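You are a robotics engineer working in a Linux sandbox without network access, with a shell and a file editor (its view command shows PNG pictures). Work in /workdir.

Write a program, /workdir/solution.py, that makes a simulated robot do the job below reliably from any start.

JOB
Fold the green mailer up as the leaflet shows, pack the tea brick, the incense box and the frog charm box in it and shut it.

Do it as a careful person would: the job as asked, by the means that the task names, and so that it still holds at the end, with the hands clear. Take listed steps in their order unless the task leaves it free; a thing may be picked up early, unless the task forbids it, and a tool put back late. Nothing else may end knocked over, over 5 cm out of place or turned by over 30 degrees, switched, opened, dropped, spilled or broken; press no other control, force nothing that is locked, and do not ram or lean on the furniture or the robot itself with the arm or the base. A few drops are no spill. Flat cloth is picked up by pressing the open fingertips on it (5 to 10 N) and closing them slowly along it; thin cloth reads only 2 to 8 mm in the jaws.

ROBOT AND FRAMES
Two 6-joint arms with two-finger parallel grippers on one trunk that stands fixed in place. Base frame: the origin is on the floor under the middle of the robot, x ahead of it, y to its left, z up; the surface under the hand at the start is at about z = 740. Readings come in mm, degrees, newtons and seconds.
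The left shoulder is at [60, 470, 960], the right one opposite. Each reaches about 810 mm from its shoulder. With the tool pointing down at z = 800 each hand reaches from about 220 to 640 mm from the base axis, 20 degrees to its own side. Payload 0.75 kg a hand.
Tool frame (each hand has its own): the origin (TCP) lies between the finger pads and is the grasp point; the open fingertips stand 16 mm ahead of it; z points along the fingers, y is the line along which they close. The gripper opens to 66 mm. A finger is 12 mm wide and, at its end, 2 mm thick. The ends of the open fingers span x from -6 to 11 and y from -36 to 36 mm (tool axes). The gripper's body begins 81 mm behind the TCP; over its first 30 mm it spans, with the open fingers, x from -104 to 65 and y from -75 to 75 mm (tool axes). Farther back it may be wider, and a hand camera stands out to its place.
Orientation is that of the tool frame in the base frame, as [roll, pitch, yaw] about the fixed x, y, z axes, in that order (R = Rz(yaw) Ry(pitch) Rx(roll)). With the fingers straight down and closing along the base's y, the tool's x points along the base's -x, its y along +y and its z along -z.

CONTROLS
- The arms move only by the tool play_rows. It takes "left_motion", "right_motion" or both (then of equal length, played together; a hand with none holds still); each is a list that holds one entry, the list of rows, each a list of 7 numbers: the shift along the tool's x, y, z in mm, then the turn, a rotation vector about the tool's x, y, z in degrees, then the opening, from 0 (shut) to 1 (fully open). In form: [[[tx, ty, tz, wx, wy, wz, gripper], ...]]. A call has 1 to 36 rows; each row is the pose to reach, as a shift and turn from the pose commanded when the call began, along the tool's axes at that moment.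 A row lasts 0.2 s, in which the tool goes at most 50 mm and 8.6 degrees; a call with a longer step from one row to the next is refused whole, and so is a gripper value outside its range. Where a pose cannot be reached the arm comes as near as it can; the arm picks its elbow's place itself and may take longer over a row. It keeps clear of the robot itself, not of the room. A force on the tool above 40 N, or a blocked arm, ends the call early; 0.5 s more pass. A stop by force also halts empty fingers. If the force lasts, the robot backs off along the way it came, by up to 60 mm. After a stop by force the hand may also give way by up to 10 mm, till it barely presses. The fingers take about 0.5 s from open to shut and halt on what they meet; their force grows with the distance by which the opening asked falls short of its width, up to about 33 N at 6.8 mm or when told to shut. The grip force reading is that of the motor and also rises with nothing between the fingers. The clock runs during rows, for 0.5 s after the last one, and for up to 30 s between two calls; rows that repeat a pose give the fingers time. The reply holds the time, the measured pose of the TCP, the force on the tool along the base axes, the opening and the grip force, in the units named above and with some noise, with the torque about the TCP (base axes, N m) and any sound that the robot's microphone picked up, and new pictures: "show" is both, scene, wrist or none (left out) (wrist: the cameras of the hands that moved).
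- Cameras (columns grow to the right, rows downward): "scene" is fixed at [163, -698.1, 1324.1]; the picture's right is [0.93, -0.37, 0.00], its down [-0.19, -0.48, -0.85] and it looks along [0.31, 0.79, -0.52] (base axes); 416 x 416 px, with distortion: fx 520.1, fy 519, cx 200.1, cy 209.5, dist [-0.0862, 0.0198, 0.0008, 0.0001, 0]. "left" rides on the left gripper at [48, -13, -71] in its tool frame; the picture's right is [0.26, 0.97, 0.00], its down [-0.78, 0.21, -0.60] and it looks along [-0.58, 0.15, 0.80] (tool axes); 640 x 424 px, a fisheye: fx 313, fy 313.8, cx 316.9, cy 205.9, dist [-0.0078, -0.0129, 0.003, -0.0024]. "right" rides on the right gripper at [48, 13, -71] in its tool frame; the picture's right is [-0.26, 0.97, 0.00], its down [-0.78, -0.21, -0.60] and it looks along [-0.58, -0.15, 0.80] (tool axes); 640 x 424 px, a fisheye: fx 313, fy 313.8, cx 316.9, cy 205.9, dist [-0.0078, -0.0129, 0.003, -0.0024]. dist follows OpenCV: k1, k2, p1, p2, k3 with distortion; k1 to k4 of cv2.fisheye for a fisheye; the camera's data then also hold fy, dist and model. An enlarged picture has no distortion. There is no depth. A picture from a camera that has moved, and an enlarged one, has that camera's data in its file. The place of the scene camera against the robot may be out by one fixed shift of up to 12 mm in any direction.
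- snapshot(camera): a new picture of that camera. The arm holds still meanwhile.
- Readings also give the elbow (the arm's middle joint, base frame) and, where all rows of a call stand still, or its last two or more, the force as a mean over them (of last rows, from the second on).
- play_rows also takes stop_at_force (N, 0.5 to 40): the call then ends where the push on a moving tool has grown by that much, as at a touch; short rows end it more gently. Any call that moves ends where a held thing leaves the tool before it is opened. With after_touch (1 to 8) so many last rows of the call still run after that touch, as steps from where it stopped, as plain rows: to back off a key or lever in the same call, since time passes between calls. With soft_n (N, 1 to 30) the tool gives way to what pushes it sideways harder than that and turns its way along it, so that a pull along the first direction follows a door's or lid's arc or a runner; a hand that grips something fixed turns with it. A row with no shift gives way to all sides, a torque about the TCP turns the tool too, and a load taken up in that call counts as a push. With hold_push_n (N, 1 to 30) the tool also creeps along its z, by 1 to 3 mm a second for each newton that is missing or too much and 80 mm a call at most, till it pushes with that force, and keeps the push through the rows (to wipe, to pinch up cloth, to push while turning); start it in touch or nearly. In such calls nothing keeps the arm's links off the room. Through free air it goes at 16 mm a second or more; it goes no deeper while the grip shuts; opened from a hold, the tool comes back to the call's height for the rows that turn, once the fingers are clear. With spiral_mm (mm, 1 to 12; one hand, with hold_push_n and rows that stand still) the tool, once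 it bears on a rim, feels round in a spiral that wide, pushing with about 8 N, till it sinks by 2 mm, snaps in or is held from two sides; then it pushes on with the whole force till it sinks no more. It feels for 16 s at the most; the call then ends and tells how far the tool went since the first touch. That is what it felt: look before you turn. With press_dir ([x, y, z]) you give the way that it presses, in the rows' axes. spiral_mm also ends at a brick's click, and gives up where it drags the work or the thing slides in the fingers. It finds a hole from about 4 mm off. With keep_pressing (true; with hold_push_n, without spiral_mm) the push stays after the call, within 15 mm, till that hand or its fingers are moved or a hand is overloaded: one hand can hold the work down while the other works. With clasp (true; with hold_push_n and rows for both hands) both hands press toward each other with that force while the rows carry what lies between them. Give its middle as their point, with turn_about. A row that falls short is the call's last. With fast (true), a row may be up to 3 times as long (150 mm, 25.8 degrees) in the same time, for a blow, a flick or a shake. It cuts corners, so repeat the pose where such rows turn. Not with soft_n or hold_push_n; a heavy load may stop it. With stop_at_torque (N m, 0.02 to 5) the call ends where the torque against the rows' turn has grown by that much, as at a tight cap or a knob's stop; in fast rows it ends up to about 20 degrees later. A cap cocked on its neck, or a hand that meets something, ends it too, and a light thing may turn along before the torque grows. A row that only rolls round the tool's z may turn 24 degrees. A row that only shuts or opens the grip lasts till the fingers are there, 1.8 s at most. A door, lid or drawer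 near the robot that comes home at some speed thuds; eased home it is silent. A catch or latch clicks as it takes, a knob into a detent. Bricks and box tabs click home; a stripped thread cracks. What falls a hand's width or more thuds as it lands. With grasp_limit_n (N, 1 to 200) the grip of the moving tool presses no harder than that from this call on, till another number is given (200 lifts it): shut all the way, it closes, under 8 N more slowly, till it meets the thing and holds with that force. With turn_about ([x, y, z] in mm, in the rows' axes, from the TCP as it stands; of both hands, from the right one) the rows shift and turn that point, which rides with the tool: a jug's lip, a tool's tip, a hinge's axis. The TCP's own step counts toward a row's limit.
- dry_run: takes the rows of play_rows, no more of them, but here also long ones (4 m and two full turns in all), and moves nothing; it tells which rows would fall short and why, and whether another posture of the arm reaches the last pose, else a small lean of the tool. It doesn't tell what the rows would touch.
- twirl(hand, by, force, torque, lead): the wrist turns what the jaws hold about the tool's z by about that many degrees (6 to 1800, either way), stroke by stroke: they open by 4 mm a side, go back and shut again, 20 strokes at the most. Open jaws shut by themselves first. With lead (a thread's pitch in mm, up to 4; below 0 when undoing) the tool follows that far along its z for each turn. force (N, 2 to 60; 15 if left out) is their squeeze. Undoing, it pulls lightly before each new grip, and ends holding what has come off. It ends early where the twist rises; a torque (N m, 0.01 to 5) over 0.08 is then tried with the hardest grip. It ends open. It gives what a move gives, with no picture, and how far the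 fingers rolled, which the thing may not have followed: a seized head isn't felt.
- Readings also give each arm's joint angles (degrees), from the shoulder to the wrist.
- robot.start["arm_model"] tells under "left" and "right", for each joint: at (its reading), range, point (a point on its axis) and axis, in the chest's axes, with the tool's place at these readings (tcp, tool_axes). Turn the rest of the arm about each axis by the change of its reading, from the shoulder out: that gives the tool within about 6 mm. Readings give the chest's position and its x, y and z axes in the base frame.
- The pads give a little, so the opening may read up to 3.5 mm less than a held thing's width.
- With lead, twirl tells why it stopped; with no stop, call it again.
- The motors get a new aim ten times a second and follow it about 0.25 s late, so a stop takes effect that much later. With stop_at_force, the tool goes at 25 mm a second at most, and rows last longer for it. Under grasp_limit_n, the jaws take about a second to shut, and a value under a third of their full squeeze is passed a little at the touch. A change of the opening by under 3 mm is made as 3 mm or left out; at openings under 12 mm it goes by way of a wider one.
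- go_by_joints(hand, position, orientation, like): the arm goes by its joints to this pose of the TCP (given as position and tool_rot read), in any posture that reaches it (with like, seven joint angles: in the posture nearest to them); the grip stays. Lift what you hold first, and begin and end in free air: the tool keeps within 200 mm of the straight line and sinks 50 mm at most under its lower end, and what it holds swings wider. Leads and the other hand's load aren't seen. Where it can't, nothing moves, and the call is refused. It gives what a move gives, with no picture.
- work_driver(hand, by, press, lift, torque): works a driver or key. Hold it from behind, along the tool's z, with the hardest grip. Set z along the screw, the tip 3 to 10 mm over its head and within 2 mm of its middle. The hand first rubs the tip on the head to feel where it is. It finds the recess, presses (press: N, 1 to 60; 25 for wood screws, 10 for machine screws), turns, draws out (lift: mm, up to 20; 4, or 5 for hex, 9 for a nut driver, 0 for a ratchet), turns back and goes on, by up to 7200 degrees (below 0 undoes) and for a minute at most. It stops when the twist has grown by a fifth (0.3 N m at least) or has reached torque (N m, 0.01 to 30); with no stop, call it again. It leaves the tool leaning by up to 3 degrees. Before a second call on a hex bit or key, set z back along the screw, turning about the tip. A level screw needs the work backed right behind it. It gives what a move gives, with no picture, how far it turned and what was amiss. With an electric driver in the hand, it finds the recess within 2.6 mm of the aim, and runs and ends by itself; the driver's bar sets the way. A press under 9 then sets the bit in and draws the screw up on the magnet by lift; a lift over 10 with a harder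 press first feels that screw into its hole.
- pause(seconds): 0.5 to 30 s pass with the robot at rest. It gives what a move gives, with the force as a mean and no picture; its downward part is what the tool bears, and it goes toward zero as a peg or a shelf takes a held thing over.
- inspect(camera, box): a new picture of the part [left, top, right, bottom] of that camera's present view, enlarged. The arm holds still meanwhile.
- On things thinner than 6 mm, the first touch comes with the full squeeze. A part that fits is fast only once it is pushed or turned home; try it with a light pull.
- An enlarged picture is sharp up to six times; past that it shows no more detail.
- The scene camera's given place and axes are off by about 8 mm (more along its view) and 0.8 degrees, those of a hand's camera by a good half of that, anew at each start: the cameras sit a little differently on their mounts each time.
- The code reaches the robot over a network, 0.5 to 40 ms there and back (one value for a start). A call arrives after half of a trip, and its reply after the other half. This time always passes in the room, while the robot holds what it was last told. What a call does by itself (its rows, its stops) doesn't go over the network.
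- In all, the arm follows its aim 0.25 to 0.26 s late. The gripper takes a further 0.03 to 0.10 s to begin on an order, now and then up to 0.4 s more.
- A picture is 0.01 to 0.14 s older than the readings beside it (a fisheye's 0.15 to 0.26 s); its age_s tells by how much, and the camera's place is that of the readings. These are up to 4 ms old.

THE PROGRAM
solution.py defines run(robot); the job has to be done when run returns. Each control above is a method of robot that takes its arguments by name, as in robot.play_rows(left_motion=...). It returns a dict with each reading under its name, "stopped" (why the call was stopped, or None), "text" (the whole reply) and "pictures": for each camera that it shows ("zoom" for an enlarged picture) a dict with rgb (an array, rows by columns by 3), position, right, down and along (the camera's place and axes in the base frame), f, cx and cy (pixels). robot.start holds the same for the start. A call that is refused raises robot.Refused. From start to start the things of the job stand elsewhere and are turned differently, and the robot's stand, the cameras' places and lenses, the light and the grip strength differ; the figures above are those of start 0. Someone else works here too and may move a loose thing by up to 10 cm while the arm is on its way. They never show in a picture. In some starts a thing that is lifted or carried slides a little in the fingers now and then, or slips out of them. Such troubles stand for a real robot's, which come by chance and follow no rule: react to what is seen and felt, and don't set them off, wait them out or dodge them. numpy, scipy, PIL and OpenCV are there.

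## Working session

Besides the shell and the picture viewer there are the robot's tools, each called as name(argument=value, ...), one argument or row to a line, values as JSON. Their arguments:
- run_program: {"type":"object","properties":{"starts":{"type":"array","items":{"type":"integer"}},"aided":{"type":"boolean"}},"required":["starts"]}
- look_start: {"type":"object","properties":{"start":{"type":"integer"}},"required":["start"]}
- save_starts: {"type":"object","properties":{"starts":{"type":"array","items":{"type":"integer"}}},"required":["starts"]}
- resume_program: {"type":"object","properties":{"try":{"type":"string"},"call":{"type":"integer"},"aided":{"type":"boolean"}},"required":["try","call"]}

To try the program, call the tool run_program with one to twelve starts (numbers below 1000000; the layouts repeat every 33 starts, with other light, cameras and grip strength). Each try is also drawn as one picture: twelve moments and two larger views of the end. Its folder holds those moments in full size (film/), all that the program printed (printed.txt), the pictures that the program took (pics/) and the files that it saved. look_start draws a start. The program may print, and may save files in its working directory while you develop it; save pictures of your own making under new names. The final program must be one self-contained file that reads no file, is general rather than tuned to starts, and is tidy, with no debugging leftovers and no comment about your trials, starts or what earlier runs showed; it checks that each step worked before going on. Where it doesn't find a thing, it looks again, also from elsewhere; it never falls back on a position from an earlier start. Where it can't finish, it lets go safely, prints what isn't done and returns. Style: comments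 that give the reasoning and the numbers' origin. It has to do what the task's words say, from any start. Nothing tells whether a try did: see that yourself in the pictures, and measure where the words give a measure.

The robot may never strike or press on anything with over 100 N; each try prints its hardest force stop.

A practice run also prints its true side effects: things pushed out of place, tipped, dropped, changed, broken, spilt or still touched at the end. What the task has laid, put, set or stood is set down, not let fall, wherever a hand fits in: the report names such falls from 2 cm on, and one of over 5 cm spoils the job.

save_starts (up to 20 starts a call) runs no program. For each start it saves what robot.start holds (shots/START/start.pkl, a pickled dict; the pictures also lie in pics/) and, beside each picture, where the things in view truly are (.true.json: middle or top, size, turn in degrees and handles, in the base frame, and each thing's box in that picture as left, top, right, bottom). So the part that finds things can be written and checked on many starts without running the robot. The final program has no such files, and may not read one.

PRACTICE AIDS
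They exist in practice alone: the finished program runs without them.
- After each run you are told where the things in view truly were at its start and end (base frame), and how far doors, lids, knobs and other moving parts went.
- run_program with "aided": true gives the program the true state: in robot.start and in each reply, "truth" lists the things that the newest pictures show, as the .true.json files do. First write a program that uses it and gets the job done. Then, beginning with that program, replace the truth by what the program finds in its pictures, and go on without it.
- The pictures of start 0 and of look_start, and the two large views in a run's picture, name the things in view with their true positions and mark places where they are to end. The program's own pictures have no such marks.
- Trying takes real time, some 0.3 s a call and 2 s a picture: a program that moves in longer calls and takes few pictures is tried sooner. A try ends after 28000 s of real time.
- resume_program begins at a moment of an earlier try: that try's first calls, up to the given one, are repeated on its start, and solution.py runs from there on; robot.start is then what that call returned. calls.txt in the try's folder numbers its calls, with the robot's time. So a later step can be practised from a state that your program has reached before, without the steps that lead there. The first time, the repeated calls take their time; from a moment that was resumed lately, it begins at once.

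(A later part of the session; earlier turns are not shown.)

```bash
cd /workdir/src && python3 - <<'E'
s=open('g_fold.py').read()
old=s[s.index("    def push_over(self"):s.index("    def lift_by(self")]
new='''    def push_over(self, flap, hold, looks, stroke_for, force=0):
        """Bends a flap over with the stroke, in the stance that suits it best, pressing it down before the way back."""
        strokes = {stance: stroke_for(stance) for stance in itertools.product(looks, (0, 12, -12, 24, -24))}
        stance = self.choose(self.own, {stance: sum(parts, []) for stance, parts in strokes.items()})
        there, back = strokes[stance]
        shapes = [dict.fromkeys(flap.creases, a) for a in steps(0, 165 if force else 90, 15)]
        self.pin(hold, there + back, shapes)
        self.locate()
        self.approach(self.own, there + back)
        self.go(self.own, *there, speed=12)
        self.peek('there')
        if force:
            for f in force:
                self.go(self.own, *[there[-1].moved(push=-k * f * UP) for k in (.8, 1, 1)])
                self.peek(f)
        self.go(self.own, *back, speed=12)
        self.expect(dict.fromkeys(flap.creases, 83))
        self.report_view('rest')

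'''
s=s.replace(old,new)
old=s[s.index("    def roll(self)"):s.index("    def mark(self")]
new='''    def raise_back(self):
        flap = Flap(['back'], 'back', (LID, -35))
        first = self.fold('back') - 5
        over = [(56, first, 62), (56, 75, 56), (56, 100, 35), (58, 135, 10), (59, 158, 0)]

        def stroke(stance):
            poses = self.arc(flap, stance, over)
            away = [poses[0].moved(vec(90, 0, 30)), poses[0].moved(vec(40, 0, 0))]
            return away + poses, poses[::-1] + away[::-1]
        self.push_over(flap, [(0, -145), (0, -152)], (0, 20, -20, 45, -45, 90, -90), stroke, (16, 23, 29))

    def raise_front(self):
        flap = Flap(['front'], 'front', (-117.8, -55))
        first = self.fold('front') - 10

        def stroke(stance):
            leans = [(60, 110, 135, 165), (12, 18, 28, 35)]
            lift = self.cam(flap, stance, [first, *steps(first, first + 12, 2), *steps(first + 12, 100, 4)], leans, 14, 1)
            over = [(54, 104, 18), (57, 135, 28), (58, 158, 35)]
            back = self.arc(flap, stance, over[::-1] + [(54, 70, 18)], .45)
            return lift + self.arc(flap, stance, over, .45), back + [back[-1].moved(60 * UP)]
        self.push_over(flap, [(0, -145), (10, -152)], (90, -90), stroke, (16, 23, 29))

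    def stand_front(self):
        flap, first = Flap(['front'], 'front', (-117.8, 55)), self.fold('front') - 8

        def stroke(stance):
            poses = self.cam(flap, stance, [first, *steps(first, 94, 4)], [(50, 95), (15, 10)], 16, .7)
            return poses, [poses[-1].moved(-20 * X), poses[-1].moved(vec(-20, 0, 50))]
        self.push_over(flap, BASE_POINTS + [(0, -125)], (90, -90), stroke)

    def stand_back_wall(self):
        first = self.fold('back') - 12

        def stroke(stance):
            axes = rz(-28) @ upright(stance[0], 0, 60 + stance[1] / 2)
            poses = [Pose(self.spot(('wing', 1), vec(WALL + 112, 116, -2), {'back': a}), axes) for a in [first, *steps(first, 96, 4)]]
            return [poses[0].moved(-50 * axes[:, 2]), *poses], [poses[-6], poses[-6].moved(-50 * axes[:, 2])]
        self.push_over(Flap(['back'], 'back', (LID, 0)), BASE_POINTS + [(0, -125)], range(0, 360, 30), stroke)

'''
s=s.replace(old,new).replace("for angle in [-35, *steps(-35, top, 6)]:","for angle in [first, *steps(first, top, 6)]:").replace("""        self.locate()

        def stroke_for(look, leans""","""        self.locate()
        first = min(self.fold(ear) - 25, -35)

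        def stroke_for(look, leans""")
open('g_fold.py','w').write(s)
E
cat > t3.py <<'E'
def trial(b):
    dry=hasattr(b,'acc')
    if dry: b.expect({'back':60,'front':20,'tuck':15})
    b.face(-1); b.locate(); b.raise_back(); b.mark('back'); b.raise_front(); b.mark('front')
    for k in range(3):
        b.locate()
        if abs(b.mailer.yaw)<3 and abs(b.mailer.x-385)<8: break
        b.slide(385,0,0)
    b.mark('square')
    for s in(1,-1):
        b.face(s); b.fold_ear('back',170); b.fold_ear('front',170)
    if dry: b.expect({'back':64,'front':64})
    b.mark('ears'); b.locate(); b.stand_back_wall(); b.stand_front(); b.mark('stood')
    b.face(1); b.scoop(INNERF,70,[(12,10)],9); b.locate(); b.raise_side(); b.mark('side'); b.locate()
    rise,over=roll_poses(b,88)
    b.pin(BASE_POINTS,rise+over)
    b.approach(b.own,rise+over); b.go(b.own,*rise[1:],speed=10); b.peek('risen')
    b.go(b.own,*over,speed=10); b.peek('over')
    b.go(b.own,*[over[-1].moved(grip=0)]*3); b.peek('squeezed'); b.mark('squeezed')
    b.go(b.own,*[over[-1].moved(grip=.5)]*3); b.peek('open'); b.lift_off(b.own,90*UP); b.peek('lifted')
    press_top(b,(8,16)); b.lift_off(b.other); b.peek('end'); b.show('end'); b.mark('one')
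E
python3 dry.py t3.py; ST=048/lifted ./mk.sh t3.py; grep -n "held thing" -r /workdir/runs/06[36]*/log.pkl | head -2
```

```text
   choose (-90, 12) 15.359351914389483
   pin [   0. -152.    3.] [ 0.   0.6 -0.8]
rest       right ease/deck/hand/table [ 18 108  45  14] left ease/deck/hand/table [ 25 187  50  31]
   choose (90, -24) 19.504632448963665
rest       right ease/deck/hand/table [ 8 31 50 46]Traceback (most recent call last):
  File "/workdir/src/dry.py", line 30, in <module>
    t=time.time(); trial(Dry()); print('cpu %.0f'%(time.time()-t))
                   ~~~~~^^^^^^^
  File "/workdir/tmp/all.py", line 1342, in trial
    b.slide(385,0,0)
    ~~~~~~~^^^^^^^^^
  File "/workdir/tmp/all.py", line 901, in slide
    raise Trouble('the blank lies out of reach')
Trouble: the blank lies out of reach
048_start22 ['lifted 142']
grep: /workdir/runs/063_start22/log.pkl: binary file matches
grep: /workdir/runs/066_start22/log.pkl: binary file matches
```

```bash
cd /workdir/src && python3 - <<'E'
s=open('e_move.py').read()
i,j=s.index("        for first in range(0, len(rows[arm]), 36):"),s.index("    def go(self")
s=s[:i]+'''        first, count = 0, len(rows[arm])
        while first < count:
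            motions = {}
            for arm in rows:
                start, axes = arm.chain(arm.sent)[:2]
                motion = []
                for arm.sent, arm.grip in rows[arm][first:first + 36]:
                    tcp, tool = arm.chain(arm.sent)[:2]
                    motion.append(np.r_[axes.T @ (tcp - start), turn_of(axes.T @ tool), np.clip(arm.grip, 0, 1)].tolist())
                motions[arm.name + '_motion'] = [motion]
            reply = self.call('play_rows', **motions, **options)
            slipped = re.search(r'row (\\d+).*held thing left', reply['text'])
            first += int(slipped[1]) if slipped else 36
            if slipped and slips:
                # Card that gives way between the fingers counts as a lost grasp; the rows then count from the reading.
                for arm in rows:
                    arm.sent = arm.q.copy()
                first = min(first, count - 1)
            elif reply['stopped'] or 'short' in reply['text']:
                for arm in self.arms.values():
                    self.anchor(arm)
                raise Trouble(f'a move was cut short: {reply["stopped"] or "out of reach"}')

'''+s[j:]
s=s.replace("def play(self, tracks, **options):","def play(self, tracks, slips=True, **options):")
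open('e_move.py','w').write(s)
s=open('a_math.py').read().replace("import itertools\n","import itertools\nimport re\n"); open('a_math.py','w').write(s)
s=open('g_fold.py').read()
s=s.replace("[(-10, 145), (-10, 110), (-10, 70)]","[(0, 175), (0, 150), (0, 110), (0, 50)]").replace("(-90, -45, 0, 45), (10, 24), (0, -12))","range(-120, 121, 30), (10, 24), (0, -12))").replace("stroke[0]], 8))","stroke[0]], 6))")
open('g_fold.py','w').write(s)
E
python3 dry.py t3.py; ST=048/lifted ./mk.sh t3.py
```

```text
   choose (-90, 12) 15.359351914389483
   pin [   0. -152.    3.] [ 0.   0.6 -0.8]
rest       right ease/deck/hand/table [ 18 108  45  14] left ease/deck/hand/table [ 25 187  50  31]
   choose (90, -24) 19.504632448963665
rest       right ease/deck/hand/table [ 8 31 50 46]Traceback (most recent call last):
  File "/workdir/src/dry.py", line 30, in <module>
    t=time.time(); trial(Dry()); print('cpu %.0f'%(time.time()-t))
                   ~~~~~^^^^^^^
  File "/workdir/tmp/all.py", line 1351, in trial
    b.slide(385,0,0)
    ~~~~~~~^^^^^^^^^
  File "/workdir/tmp/all.py", line 910, in slide
    raise Trouble('the blank lies out of reach')
Trouble: the blank lies out of reach
048_start22 ['lifted 142']
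```

```bash
cd /workdir/src && python3 - <<'E'
s=open('g_fold.py').read()
s=s.replace('''        self.face(1)
        step, spin =''','''        self.hands_off()
        self.face(1)
        step, spin =''')
s=s.replace('''    def slide(self''','''    def hands_off(self):
        for arm in self.arms.values():
            if arm.push.any():
                self.lift_off(arm)
        for arm in self.arms.values():
            self.stand_back(arm)

    def slide(self''')
open('g_fold.py','w').write(s)
E
python3 dry.py t3.py; ST=048/lifted ./mk.sh t3.py
```

```text
   choose (-90, 12) 15.359351914389483
   pin [   0. -152.    3.] [ 0.   0.6 -0.8]
rest       right ease/deck/hand/table [ 18 108  45  14] left ease/deck/hand/table [ 25 187  50  31]
   choose (90, -24) 19.504632448963665
rest       right ease/deck/hand/table [ 8 31 50 46]Traceback (most recent call last):
  File "/workdir/src/dry.py", line 30, in <module>
    t=time.time(); trial(Dry()); print('cpu %.0f'%(time.time()-t))
                   ~~~~~^^^^^^^
  File "/workdir/tmp/all.py", line 1359, in trial
    b.slide(385,0,0)
    ~~~~~~~^^^^^^^^^
  File "/workdir/tmp/all.py", line 918, in slide
    raise Trouble('the blank lies out of reach')
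Trouble: the blank lies out of reach
048_start22 ['lifted 142']
```

```bash
cd /workdir/src && cat > t4.py <<'E'
def trial(b):
  b.expect({'front':83,'back':83}); x,y,yaw=385,0,0
  step, spin = b.frame.T @ (vec(x, y, TABLE) - b.mailer.origin), wrap(yaw - b.mailer.yaw)
  C=b.standing()
  for arm in (b.own,b.other):
    for along,out in [(0,175),(0,150),(0,125),(0,100),(0,50),(20,150),(0,0)]:
      best=[]
      for look,lean,ahead in itertools.product(range(0,360,30),(0,12,24,36),(0,-12,12)):
        axes=upright(look*arm.sign,ahead,lean*arm.sign); sc=[]
        for k in(0,.5,1):
          at=b.to_base(Pose(rz(spin*k)@vec(along,out*arm.sign,4)+step*k,rz(spin*k)@axes))
          sc.append((max(map(arm.ease,arm.postures(*at)),default=0),deck_distance(hand_points(*at,0)),hand_distance(*at,0,C) if k==0 else 50))
        sc=np.min(sc,0); best.append((min(sc[0],sc[1],sc[2]+12),look,lean,ahead,*sc.round()))
      print(arm.name,along,out,*[np.array(v) for v in sorted(best)[-2:]])
E
python3 dry.py t4.py
```

```text
left 0 175 [ 31.5 270.   12.    0.   31.  131.   27. ] [ 32.2 210.    0.  -12.   33.   66.   20. ]
left 0 150 [ 29.6 180.   24.    0.   30.   88.   33. ] [ 30.3   0.   12.    0.   31.  150.   18. ]
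left 0 125 [ 26.5 180.   36.    0.   26.   88.   29. ] [ 29.2   0.   24.    0.   29.  150.   17. ]
left 0 100 [ 24.6 150.   36.    0.   27.   93.   13. ] [ 26.1   0.   36.    0.   26.  150.   17. ]
left 0 50 [ 18.6 180.   12.  -12.   27.   61.    7. ] [ 20.9 180.    0.  -12.   21.   61.   10. ]
left 20 150 [ 24.6 270.   24.    0.   25.  151.   14. ] [ 25.2 180.   24.    0.   25.  108.   17. ]
left 0 0 [ 17.4 270.    0.  -12.   30.   55.    5. ] [ 22. 180.   0. -12.  27.  46.  10.]
right 0 175 [  3.5 120.    0.   12.   26.    4.    3. ] [ 11.2 150.    0.   12.   19.   11.    2. ]
right 0 150 [ 12. 300.   0.  12.  39.  19.   0.] [ 12. 330.   0.  12.  39.  19.   0.]
right 0 125 [ 12. 330.   0.  12.  38.  36.   0.] [ 12. 330.  12.  12.  24.  23.   0.]
right 0 100 [ 14.2 270.    0.  -12.   43.   14.    4. ] [14.2  0.  36.  12.  15.  16.   2. ]
right 0 50 [ 16.5 270.    0.  -12.   36.   50.    5. ] [ 19. 180.   0. -12.  36.  19.  10.]
right 20 150 [ 12. 330.   0.  12.  38.  33.   0.] [ 12. 330.  12.  12.  21.  19.   0.]
right 0 0 [ 17.4  90.    0.  -12.   23.   55.    5. ] [ 22. 180.   0. -12.  27.  46.  10.]
cpu 1
```

```bash
cd /workdir/src && python3 - <<'E'
s=open('g_fold.py').read()
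i,j=s.index("        strokes = []\n        for arm in (self.own, self.other):"),s.index("        self.go_both(*([s[0].moved(9 * UP)]")
s=s[:i]+'''        flat, strokes = self.fold('back') < 5, []
        places = [(0, 115), (40, 115), (85, 115), (170, 115)] if flat else [(0, 175), (0, 150), (0, 50), (0, 10)]
        for arm in (self.own, self.other):
            options, cloud = [], self.obstacles(arm)
            cloud = cloud[cloud[:, 2] > TABLE + 8]
            for (along, out), look, lean, ahead in itertools.product(places, range(0, 360, 30), (0, 12, 24), (0, -12)):
                axes = upright(look, ahead, lean * arm.sign)
                stroke = [Pose(rz(spin * k) @ vec(along, out * arm.sign, CARD + 1) + step * k,
                               rz(-self.mailer.yaw if flat else spin * k) @ axes) for k in shares]
                moments = [self.to_base(stroke[k]) for k in (0, len(stroke) // 2, -1)]
                room = min(28, *(max(map(arm.ease, arm.postures(*at)), default=0) for at in moments))
                if room > 15:
                    room = min(room, hand_distance(*moments[0], 0, cloud) + 12,
                               *(deck_distance(hand_points(*at, 0)) for at in moments))
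                if room > 15:
                    options.append((room - along / 100 + out / 100 + flat * lean / 10, stroke))
            for _, stroke in sorted(options, key=lambda option: -option[0]):
                path = [stroke[0].moved(-60 * stroke[0].axes[:, 2]), *stroke]
                if self.rehearse(arm, path)[0] > 15 and self.is_free(arm, path[:2], 3):
                    break
            else:
                raise Trouble('the blank lies out of reach')
            strokes.append(stroke)
            self.approach(arm, path)
'''+s[j:]
s=s.replace("s[-1], s[-1], s[-1].moved(60 * UP)] for s in strokes), speed=8)","s[-1], s[-1], s[-1].moved(-60 * s[-1].axes[:, 2])] for s in strokes), speed=8)")
s=s.replace("self.go_both(*([s[0].moved(9 * UP)] for s in strokes), speed=10)","self.go_both(*([s[0].moved(-9 * s[0].axes[:, 2])] for s in strokes), speed=10)")
open('g_fold.py','w').write(s)
E
python3 dry.py t3.py; ST=048/lifted ./mk.sh t3.py
```

```text
   choose (-90, 12) 15.359351914389483
   pin [   0. -152.    3.] [ 0.   0.6 -0.8]
rest       right ease/deck/hand/table [ 18 108  45  14] left ease/deck/hand/table [ 25 187  50  31]
   choose (90, -24) 19.504632448963665
rest       right ease/deck/hand/table [ 8 31 50 46]
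   choose (180, 0, (55, 55), (-25, 0, 22)) 12.474774353647545
   pin [  0. -40.   3.] [ 0.1  0.2 -1. ]
in         left ease/deck/hand/table [25 91 37  5] right ease/deck/hand/table [29 41 21 71]
rest       left ease/deck/hand/table [31 91 48  5]
   choose (210, 0, (45, 35), (-8, 5, 25)) 20.90728996002885
   pin [   0. -125.    3.] [ 0.1  0.2 -1. ]
in         right ease/deck/hand/table [29 75 50 71] left ease/deck/hand/table [17 23 50 30]
rest       left ease/deck/hand/table [38 73 50 42]
   choose (180, 0, (55, 55), (-25, 0, 22)) 12.59389927255658
   pin [  0. -40.   3.] [ 0.2 -0.  -1. ]
in         right ease/deck/hand/table [29 91 30  5] left ease/deck/hand/table [15 42 50 80]
rest       right ease/deck/hand/table [31 91 30  5]
   choose (210, 0, (45, 35), (-8, 5, 25)) 20.868761433173944
   pin [   0. -125.    3.] [ 0.2  0.1 -1. ]
in         left ease/deck/hand/table [32 61 50 75] right ease/deck/hand/table [17 23 50 30]
rest       right ease/deck/hand/table [38 73 50 42]
   choose (210, -12) 24.979659053242855
rest       right ease/deck/hand/table [ 17 139  50  73]
   choose (90, 0) 32.0
rest       right ease/deck/hand/table [ 16  37  41 112]
   choose (90, 0) 32.0
   pin [12. 10.  3.] [ 0.2 -0.  -1. ]
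rest       left ease/deck/hand/table [32 65 24 75] right ease/deck/hand/table [28 46 50 80]
   choose (-90, 12) 15.011404795641292
   pin [  0. -40.   3.] [ 0.2  0.1 -1. ]Traceback (most recent call last):
  File "/workdir/src/dry.py", line 30, in <module>
    t=time.time(); trial(Dry()); print('cpu %.0f'%(time.time()-t))
                   ~~~~~^^^^^^^
  File "/workdir/tmp/all.py", line 1374, in trial
    b.pin(BASE_POINTS,rise+over)
    ~~~~~^^^^^^^^^^^^^^^^^^^^^^^
  File "/workdir/tmp/all.py", line 871, in pin
    raise Trouble('no place to hold the blank')
Trouble: no place to hold the blank
048_start22 ['lifted 142']
```

```bash
cd /workdir/src && python3 - <<'E'
s=open('g_fold.py').read()
i,j=s.index("    def raise_side(self"),s.index("    def raise_back(self")
s=s[:i]+'''    def hold_front(self, avoid):
        """The other hand pinches the front wall, stands it upright and bears down on it, which holds the whole box."""
        arm, first = self.other, self.fold('front')

        def stroke(look, aside, y):
            def at(angle, grip=0.):
                pose = Pose((-117.8 + 17, y, CARD / 2), ry(-90) @ upright(look, 0, aside), grip)
                return self.riding('front', pose, {'front': angle})
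            enter = at(first, .45)
            return [enter.moved(-45 * enter.axes[:, 2]), enter, at(first), at(first)], [at(a) for a in steps(first - 1, 91, 3)]
        options = {(look, 0, aside, y): stroke(look, aside, y)
                   for look in (90, -90) for aside, y in ((-25, -52), (-33, -48), (-40, -42), (-46, -35))}
        enter, pull = options[self.choose(arm, {k: a + b for k, (a, b) in options.items()}, ['front'], avoid)]
        self.approach(arm, enter + pull)
        self.go(arm, *enter, speed=10)
        self.go(arm, *pull, *[pull[-1].moved(push=-10 * UP)] * 2, speed=4)
        self.expect({'front': 91})
        self.peek('front held')

    def raise_strokes(self):
        """Poses that push the side's three panels up by their end, and come back."""
        keys = [('side', 1), ('top', 1), ('inner', 1)]
        flap, now = Flap(keys, ('inner', 1), (0, INNER_END)), vec(*map(self.fold, keys))
        path = [now + k * (vec(85, 22, 22) - now) * [k, 1, 1] for k in [0, *steps(0, 1, .04)]]

        def stroke(stance):
            poses = []
            for folds in path:
                lean = np.interp(sum(folds), (40, 140), (24, 15))
                tip = self.spot(flap.panel, vec(*flap.edge, 0), dict(zip(keys, folds)))
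                tip = tip - 26 * flap.along(max(90 - lean, sum(folds)))
                grip = np.interp(sum(folds), (90, 120), (1, .5))
                poses.append(finger_at(np.maximum(tip, (-99, 0, 7)), flap.tool(stance, lean), -Y, grip))
            start, away = poses[0].moved(22 * Y), poses[15].moved(15 * Y)
            return [start.moved(50 * UP), start, *poses, *poses[:15:-1], away, away.moved(60 * UP)]
        strokes = {stance: stroke(stance) for stance in itertools.product((90, -90), (0, 12, 24))}
        return strokes[self.choose(self.own, strokes, ['front', ('front ear', 1), ('back ear', 1), *keys])]

    def roll_strokes(self):
        """Poses that push the side wall up and its inner wall over and down, ending with one finger on each."""
        inner = ('inner', 1)
        side, curl = self.fold(('side', 1)), self.fold(('top', 1)) + self.fold(inner)

        def tip(side, curl, reach):
            return self.spot(inner, vec(0, INNER + reach, -1.5), {('side', 1): side, ('top', 1): curl / 2, inner: curl / 2})

        def tool(lean):
            return turn(-12 * Y) @ upright(180, 0, lean)
        poses = [finger_at(tip(side + k * (88 - side), curl + max(k, 0) * (50 - curl), 40) + 14 * (1 - k) * Y,
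                           tool(10 + 10 * max(k, 0)), Y) for k in [-.25, *steps(-.25, 1, .1)]]
        for curl in steps(50, 176, 5):
            point = tip(90, curl, np.interp(curl, (50, 100, 140, 180), (40, 36, 40, 44)))
            lean, outside = np.interp(curl, (80, 125), (20, 0)), SIDE + np.interp(curl, (85, 115), (25, 3))
            poses.append(finger_at(point, tool(lean), Y, min((outside - point[1]) / cos(lean) / 66, 1)))
        return [poses[0].moved(vec(0, 15, 50)), *poses]

    def make_side(self):
        arm, keys = self.own, [('side', 1), ('top', 1), ('inner', 1)]
        self.hands_off()
        self.locate()
        rise, low = self.raise_strokes(), self.mailer
        self.expect(dict(zip(keys, (42, 12, 17))))
        avoid = np.vstack([self.sweep(arm, rise), self.sweep(arm, self.roll_strokes())])
        self.mailer = low
        self.hold_front(avoid)
        self.locate()
        self.approach(arm, rise)
        self.go(arm, *rise, speed=12)
        self.expect(dict(zip(keys, (42, 12, 17))))
        self.peek('raised')
        self.mark(f'raised{self.side}')
        self.locate()
        roll = self.roll_strokes()
        self.approach(arm, roll)
        self.go(arm, *roll, speed=10)
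        self.peek('over')
        self.go(arm, *[roll[-1].moved(grip=0)] * 3)
        self.peek('squeezed')
        self.go(arm, *[roll[-1].moved(grip=.5)] * 3)
        self.peek('open')
        self.lift_off(arm, 90 * UP)
        self.expect({('side', 1): 90, ('top', 1): 75, ('inner', 1): 105})
        self.peek('lifted')
        self.mark(f'lifted{self.side}')
        self.locate()
        top = Pose((0, 83, 70), turn(-12 * Y) @ upright(180, 0, 8))
        self.approach(arm, [top.moved(40 * UP), top])
        self.go(arm, top.moved(10 * UP))
        self.go(arm, top, speed=2)
        for force in (8, 16):
            self.go(arm, *[top.moved(push=-force * UP)] * 2)
            self.peek(force)
        self.lift_off(arm)
        self.expect({('top', 1): 88, ('inner', 1): 92})
        held = self.aim(self.other).moved(push=NONE)
        self.go(self.other, held, held, *[held.moved(grip=.45)] * 3)
        self.lift_off(self.other)
        self.report_view('side')

'''+s[j:]
i,j=s.index("    def stand_front(self"),s.index("    def stand_back_wall(self")
s=s[:i]+s[j:]
open('g_fold.py','w').write(s)
E
cat > t3.py <<'E'
def trial(b):
    dry=hasattr(b,'acc')
    if dry: b.expect({'back':60,'front':20,'tuck':15})
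    b.face(-1); b.locate(); b.raise_back(); b.mark('back'); b.raise_front(); b.mark('front')
    for k in range(3):
        b.locate()
        if abs(b.mailer.yaw)<3 and abs(b.mailer.x-385)<8: break
        b.slide(385,0,0)
    b.mark('square')
    for s in(1,-1):
        b.face(s); b.fold_ear('back',170); b.fold_ear('front',170)
    if dry: b.expect({'back':64,'front':64})
    b.mark('ears'); b.locate(); b.stand_back_wall(); b.mark('stood')
    for s in(1,-1):
        b.face(s); b.scoop(INNERF,70,[(12,10),(0,-20)],9); b.make_side(); b.mark(f'side{s}')
E
python3 dry.py t3.py | tail -18; ST=048/lifted ./mk.sh t3.py
```

```text
   pin [   0. -125.    3.] [ 0.2  0.1 -1. ]
in         left ease/deck/hand/table [32 61 50 75] right ease/deck/hand/table [17 23 50 30]
rest       right ease/deck/hand/table [38 73 50 42]
   choose (210, -12) 24.979659053242855
rest       right ease/deck/hand/table [ 17 139  50  73]
   choose (90, 0) 32.0
   pin [  0. -20.   3.] [ 0.2 -0.1 -1. ]
rest       left ease/deck/hand/table [32 65 44 75] right ease/deck/hand/table [-4 64 50 75]
   choose (-90, 0) 27.509128120741366
   choose (90, 0, -46, -35) 14.571185439661763
side       right ease/deck/hand/table [17 15 35 50] left ease/deck/hand/table [28 65 32 71]
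   choose (90, 0) 32.0
   pin [12. 10.  3.] [ 0.2 -0.  -1. ]
rest       right ease/deck/hand/table [ 18 110  24  78] left ease/deck/hand/table [28 72 50 80]
   choose (-90, 0) 27.50912812074147
   choose (90, 0, -40, -42) 15.224186632527102
side       left ease/deck/hand/table [28 72 22 79] right ease/deck/hand/table [28 65 22 71]
cpu 15048_start22 ['lifted 142']
```

```bash
cd /workdir/src && sed -i 's/if arm.margin(q) < 1 or self.room/if arm.margin(q) < 1 or q[2] - arm.kink < 15 or self.room/' e_move.py && ST=048/lifted ./mk.sh t3.py
```

```text
048_start22 ['lifted 142']
```

resume_program(
  try="048_start22",
  call=142,
  aided=true,
)

```text
start 22: the program ran to its end; ended at 990 s after 282 calls; force stops 0; side effects: none; picture: runs/067_start22/film.png
truly, at the start (base frame, mm): green mailer middle [340.0, 6.0, 741.0], turned -85.0 degrees; tea brick middle [444.0, 275.0, 748.0], turned 142.0 degrees; green mailer inside top [344.0, 7.0, 743.0], turned -85.0 degrees; incense box middle [358.0, -316.0, 748.0], turned 128.0 degrees; frog charm box middle [476.0, -252.0, 748.0], turned 73.0 degrees; green mailer left back ear middle [413.0, 120.0, 741.0], turned to 0.0 degrees (shut 90.0, open 0.0); green mailer left outer wall middle [329.0, 128.0, 741.0], turned to -0.0 degrees (shut 90.0, open 0.0); green mailer left wall top middle [326.0, 164.0, 741.0], turned to -0.0 degrees (shut 90.0, open 0.0); green mailer left inner wall middle [323.0, 200.0, 741.0], turned to -0.0 degrees (shut 90.0, open 0.0); green mailer left lid wing middle [496.0, 122.0, 741.0], turned to 0.0 degrees (shut 90.0, open 0.0); green mailer back wall middle [424.0, 14.0, 741.0], turned to -0.0 degrees (shut 90.0, open 0.0); green mailer left front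 ear middle [248.0, 106.0, 741.0], turned to -0.0 degrees (shut 90.0, open 0.0); green mailer lid middle [506.0, 21.0, 741.0], turned to -0.0 degrees (shut 90.0, open 0.0); green mailer front wall middle [257.0, -1.0, 741.0], turned to 0.0 degrees (shut 90.0, open 0.0); green mailer right inner wall middle [358.0, -188.0, 741.0], turned to -0.0 degrees (shut 90.0, open 0.0); green mailer tuck flap middle [584.0, 28.0, 741.0], turned to -0.0 degrees (shut 90.0, open 0.0)
truly, at the end (base frame, mm): green mailer middle [389.0, 7.0, 741.0], turned -91.0 degrees; tea brick middle [444.0, 275.0, 748.0], turned 142.0 degrees; green mailer inside top [393.0, 7.0, 743.0], turned -91.0 degrees; incense box middle [358.0, -316.0, 748.0], turned 128.0 degrees; frog charm box middle [476.0, -252.0, 748.0], turned 73.0 degrees; green mailer right inner wall middle [388.0, -98.0, 815.0], turned to 60.1 degrees (shut 90.0, open 0.0); green mailer left front ear middle [360.0, 92.0, 775.0], turned to 90.2 degrees (shut 90.0, open 0.0); green mailer right lid wing middle [449.0, -96.0, 856.0], turned to 1.3 degrees (shut 90.0, open 0.0); green mailer right wall top middle [387.0, -126.0, 795.0], turned to 41.4 degrees (shut 90.0, open 0.0); green mailer left lid wing middle [453.0, 108.0, 856.0], turned to 0.1 degrees (shut 90.0, open 0.0); green mailer left back ear middle [422.0, 93.0, 776.0], turned to 85.3 degrees (shut 90.0, open 0.0); green mailer right front ear middle [357.0, -78.0, 775.0], turned to 89.2 degrees (shut 90.0, open 0.0); green mailer front wall middle [336.0, 8.0, 775.0], turned to 86.2 degrees (shut 90.0, open 0.0); green mailer lid middle [451.0, 6.0, 857.0], turned to 1.0 degrees (shut 90.0, open 0.0); green mailer right back ear middle [420.0, -79.0, 776.0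], turned to 88.3 degrees (shut 90.0, open 0.0); green mailer right outer wall middle [388.0, -104.0, 767.0], turned to 48.2 degrees (shut 90.0, open 0.0)
truly, parts that move: green mailer left back ear turns from 90 (shut) to 0 (open) degrees: 0 at the start, -36.4 to 170.7 on the way, 85.3 at the end; green mailer left outer wall turns from 90 (shut) to 0 (open) degrees: -0 at the start, -0 to 1.2 on the way, 0.5 at the end; green mailer left wall top turns from 90 (shut) to 0 (open) degrees: -0 at the start, -0.2 to 6.7 on the way, -0.2 at the end; green mailer left inner wall turns from 90 (shut) to 0 (open) degrees: -0 at the start, -0 to 84.4 on the way, 41.2 at the end; green mailer left lid wing turns from 90 (shut) to 0 (open) degrees: 0 at the start, 0 to 0.1 on the way, 0.1 at the end; green mailer back wall turns from 90 (shut) to 0 (open) degrees: -0 at the start, -0 to 151.3 on the way, 83.8 at the end; green mailer left front ear turns from 90 (shut) to 0 (open) degrees: -0 at the start, -28.2 to 172 on the way, 90.2 at the end; green mailer lid turns from 90 (shut) to 0 (open) degrees: -0 at the start, -0 to 8.8 on the way, 1 at the end
 6.3 -1.8 0.0 front=92.0 back=85.2
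raised at 1.6 147.7 151.4 miss 1.6 0.3 1.2 F -0 1 -1 gap 66.0 0.2 | oF -1 -2 8 | m 386.7 6.3 -1.8 0.0 
over at 0.2 83.1 23.0 miss 0.2 -0.2 -2.3 F 4 -4 -0 gap 16.2 0.0 | oF -1 -1 9 | m 386.6 6.4 -1.7 0.0 T+=-0.2
squeezed at -0.0 83.6 23.1 miss -0.0 0.2 -2.3 F 1 -0 0 gap 1.9 32.2 | oF -3 -2 10 | m 386.6 6.4 -1.7 0.0 FE+=90.3 BE+=89.7
open at 0.6 83.7 23.2 miss 0.6 0.3 -2.1 F 4 -5 -1 gap 32.9 0.0 | oF -1 -2 9 | m 386.6 6.4 -1.7 0.0 BE+=85.3
lifted at 0.8 81.9 117.3 miss 0.8 -1.4 1.9 F 1 -2 -1 gap 32.9 0.0 | oF -1 -0 9 | m 386.7 6.3 -1.8 0.0 
8 at -1.1 85.8 68.5 miss -1.1 2.8 -1.5 F -2 2 0 gap 0.0 24.8 | oF -1 -2 9 | m 386.6 6.4 -1.7 0.0 
16 at -4.5 88.1 59.3 miss -4.5 5.1 -10.7 F 1 -1 2 gap 0.0 25.2 | oF -1 -2 9 | m 386.6 6.6 -1.7 0.0 
side own -0,-1,0 oth 0,1,-2 m 388 8 -2 0 | front=86.2
   choose (90, 0) 32.0
   pin [12. 10.  3.] [ 0.2 -0.  -1. ]
   press [ 5.  5. 29.]
   press [-2.  1.  6.]
loaded at 22.9 204.9 5.3 miss 0.3 4.0 -0.6 F -2 13 12 gap 48.2 5.6 | oF -1 -8 26 | m 388.2 7.8 -1.5 0.0 
up at 15.9 159.9 61.9 miss -6.7 4.1 -9.8 F -3 7 0 gap 2.5 20.8 | oF -1 -8 29 | m 388.2 8.1 -1.3 0.0 S-=15.3 T-=50.0 I-=20.1
rest own 0,-0,1 oth -0,-0,-0 m 388 8 -1 0 | S-=0.1 T-=20.6 I-=9.3
   choose (-90, 0) 26.4
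   choose (90, 0, -40, -42) 18.5
front held at 24.6 319.1 264.6 miss 1.0 0.2 0.4 F 1 -1 0 gap 65.8 0.1 | oF -3 -2 7 | m 387.4 8.4 -0.9 0.0 front=90.4 back=84.5
raised at -1.6 151.2 150.5 miss -1.6 1.3 0.4 F -1 1 -3 gap 66.0 0.2 | oF -3 -1 8 | m 387.4 8.4 -0.9 0.0 front=91.4 T-=22.0 I-=10.7
! 401 ['stopped in row 22 (right hand): the held thing left the tool; the commanded pose is now the measured one']
over at 4.9 84.2 29.5 miss 4.9 0.9 4.2 F 1 -0 -4 gap 14.4 3.5 | oF -3 -3 3 | m 387.6 9.0 -1.0 0.0 FE-=89.5 BE-=89.5 S-=89.5 T-=72.7 I-=100.2
squeezed at 5.5 86.2 29.9 miss 5.5 2.9 4.6 F 0 4 1 gap 8.2 31.8 | oF -2 -4 1 | m 388.4 9.6 -0.9 0.0 T-=68.7 I-=111.3
open at 3.1 82.2 30.5 miss 3.1 -1.1 5.1 F 1 -2 -2 gap 33.4 0.7 | oF -0 0 0 | m 388.4 9.2 -1.0 0.0 S-=88.5 T-=64.7 I-=93.9
lifted at 2.1 81.8 128.0 miss 2.1 -1.6 12.7 F -1 3 -2 gap 33.2 0.0 | oF -0 0 -0 | m 388.4 8.8 -1.0 0.0 BE-=88.7 S-=50.5 T-=41.5 I-=60.2
8 at 1.5 80.9 80.2 miss 1.5 -2.1 10.2 F 0 -0 1 gap 0.0 25.2 | oF -0 -0 0 | m 388.4 8.8 -1.0 0.0 S-=49.8 T-=45.4 I-=67.8
16 at -0.1 82.5 73.6 miss -0.1 -0.5 3.6 F 1 -1 7 gap 0.0 25.2 | oF -0 -0 0 | m 388.1 9.0 -1.2 0.0 BE-=87.9 S-=48.1 T-=47.9 I-=71.3
side own 3,-2,14 oth 4,3,9 m 389 7 -1 0 | front=86.2 T-=41.4 I-=60.1
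```

```bash
cd /workdir; cat runs/067*/printed.txt | cut -c1-210 | grep -v '^   press\|choose\|^in own' | head -40
```

```text
there at 10.3 -41.2 39.7 miss 13.6 -6.2 13.8 F 7 6 6 gap 0.0 23.9 | oF 0 -1 23 | m 350.6 6.9 -45.2 0.0 front=10.2 back=142.0 lid=1.2 tuck=7.0 BE+=-11.3 BE-=-11.1
16 at 8.2 -41.1 36.5 miss 11.5 -6.1 10.6 F 3 -4 16 gap 0.0 24.4 | oF 3 -1 21 | m 350.6 6.9 -45.2 0.0 back=146.1 BE+=-20.0 BE-=-20.0
23 at 7.2 -40.3 33.7 miss 10.5 -5.3 7.7 F 2 -8 19 gap 0.0 23.4 | oF 3 -0 20 | m 350.6 6.9 -45.2 0.0 back=149.1 BE+=-28.2 BE-=-28.2
29 at 7.1 -39.3 31.3 miss 10.4 -4.3 5.4 F 3 -7 23 gap 0.0 23.5 | oF 3 -0 20 | m 350.6 6.9 -45.2 0.0 back=151.3 BE+=-36.4 BE-=-36.4
rest own 1,-0,4 oth -1,-0,-1 m 351 7 -45 0 | back=86.9 BE+=-16.6
   pin [  10. -152.    3.] [ 0.2  0.4 -0.9]
there at 4.2 -57.0 45.0 miss -10.3 -2.0 11.0 F -6 -5 7 gap 28.9 0.0 | oF 4 -0 21 | m 355.0 -0.7 -42.9 0.0 front=139.5 FE+=-5.4 FE-=-5.4
16 at 7.0 -57.1 42.2 miss -7.5 -2.1 8.1 F -1 -2 14 gap 28.6 0.1 | oF 4 0 21 | m 355.0 -0.7 -42.9 0.0 front=143.7 FE+=-13.7 FE-=-13.7
23 at 8.4 -57.0 39.9 miss -6.1 -2.0 5.8 F -4 -10 17 gap 28.2 0.0 | oF 5 -0 20 | m 355.0 -0.7 -42.9 0.0 front=146.6 FE+=-21.5 FE-=-21.5
29 at 9.1 -56.8 37.9 miss -5.4 -1.8 3.8 F -3 -10 21 gap 28.0 0.0 | oF 4 1 22 | m 355.0 -0.7 -42.9 0.0 front=149.3 FE+=-28.2 FE-=-28.2
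rest own -2,-0,0 oth -0,1,0 m 355 -1 -43 0 | front=85.2 FE+=-11.0 FE-=-11.0
   pin [  0. -40.   3.] [ 0.1  0.2 -1. ]
half at 30.7 107.4 30.7 miss 3.4 2.2 -0.4 F 4 0 -2 gap 0.0 24.7 | oF 2 0 27 | m 385.4 4.6 -0.9 0.0 back=90.3 BE+=53.9 BE-=-16.6
in at 44.4 54.6 16.3 miss -3.2 1.5 -2.5 F -3 2 -0 gap 0.0 24.7 | oF 1 -0 26 | m 385.4 4.6 -0.9 0.0 back=72.6 BE+=170.7
rest own 0,0,-1 oth 0,-1,-1 m 385 5 -1 0 | BE+=91.3
   pin [   0. -125.    3.] [-0.  0. -1.]
half at -28.1 106.3 29.6 miss -0.7 1.1 -1.5 F -2 1 -0 gap 0.0 24.8 | oF 2 3 23 | m 385.4 4.3 -1.0 1.0 front=92.3 FE+=51.0 S-=1.1
in at -45.9 55.3 18.5 miss 1.7 2.3 -0.4 F 1 2 -1 gap 0.0 24.5 | oF 2 3 23 | m 385.4 4.4 -0.9 0.0 front=67.3 FE+=172.0 S-=-0.0
rest own 0,-0,-1 oth 0,-0,-0 m 385 4 -1 0 | FE+=92.6
   pin [  0. -40.   3.] [-0.  0. -1.]
half at 32.1 107.3 32.2 miss 4.8 2.1 1.0 F 5 1 0 gap 0.0 25.1 | oF -3 -5 22 | m 385.4 4.4 -0.9 0.0 front=68.3 back=82.7 BE-=56.3
in at 45.5 53.0 17.5 miss -2.1 0.0 -1.4 F -4 2 1 gap 0.0 24.7 | oF -2 -5 22 | m 385.4 4.4 -0.9 0.0 back=71.8 lid=0.1 BE-=170.6
rest own 2,-0,-1 oth -0,-0,-0 m 385 4 -1 0 | BE-=91.7
   pin [   0. -125.    3.] [-0.1  0.2 -1. ]
half at -30.1 107.4 28.0 miss -2.7 2.1 -3.2 F -3 3 0 gap 0.0 25.3 | oF 3 1 21 | m 387.1 5.9 -0.5 1.0 front=92.7 S+=1.2 FE-=47.1
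in at -44.7 54.1 18.8 miss 2.9 1.1 -0.0 F 3 -0 -1 gap 0.0 24.9 | oF 4 1 20 | m 386.8 5.8 -0.5 0.0 front=60.5 S+=-0.0 FE-=172.0
rest own -0,0,0 oth 1,-2,-0 m 387 6 -1 0 | FE-=93.4
   pin [  0. -40.   3.] [ 0.2 -0.  -1. ]
there at 44.1 116.4 116.9 miss 2.3 0.4 3.7 F 0 0 -1 gap 0.0 25.0 | oF 3 3 21 | m 388.4 3.9 -0.2 0.0 front=68.5 back=92.7 lid=3.3 W-=7.9
rest own -1,0,5 oth -0,0,-0 m 388 4 -0 0 | back=87.6 lid=1.5 W-=1.4
   pin [  0. -20.   3.] [ 0.2 -0.1 -1. ]
loaded at 21.3 206.8 3.8 miss -1.2 4.4 -0.4 F -4 14 11 gap 38.2 6.0 | oF 1 -5 31 | m 388.6 5.0 -0.2 0.0 
up at 20.1 155.0 68.4 miss -2.4 -2.7 -1.8 F 3 1 3 gap 10.6 0.1 | oF 0 -6 30 | m 389.2 4.6 -0.7 0.0 T+=6.7 I+=84.4
rest own -1,0,1 oth 1,-0,-1 m 389 5 -1 0 | T+=1.1 I+=41.4
front held at 10.2 301.2 265.4 miss 0.6 -0.5 0.8 F 0 -0 0 gap 66.0 0.1 | oF -2 -1 8 | m 386.7 6.3 -1.8 0.0 front=92.0 back=85.2
raised at 1.6 147.7 151.4 miss 1.6 0.3 1.2 F -0 1 -1 gap 66.0 0.2 | oF -1 -2 8 | m 386.7 6.3 -1.8 0.0 
over at 0.2 83.1 23.0 miss 0.2 -0.2 -2.3 F 4 -4 -0 gap 16.2 0.0 | oF -1 -1 9 | m 386.6 6.4 -1.7 0.0 T+=-0.2
squeezed at -0.0 83.6 23.1 miss -0.0 0.2 -2.3 F 1 -0 0 gap 1.9 32.2 | oF -3 -2 10 | m 386.6 6.4 -1.7 0.0 FE+=90.3 BE+=89.7
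open at 0.6 83.7 23.2 miss 0.6 0.3 -2.1 F 4 -5 -1 gap 32.9 0.0 | oF -1 -2 9 | m 386.6 6.4 -1.7 0.0 BE+=85.3
lifted at 0.8 81.9 117.3 miss 0.8 -1.4 1.9 F 1 -2 -1 gap 32.9 0.0 | oF -1 -0 9 | m 386.7 6.3 -1.8 0.0 
```

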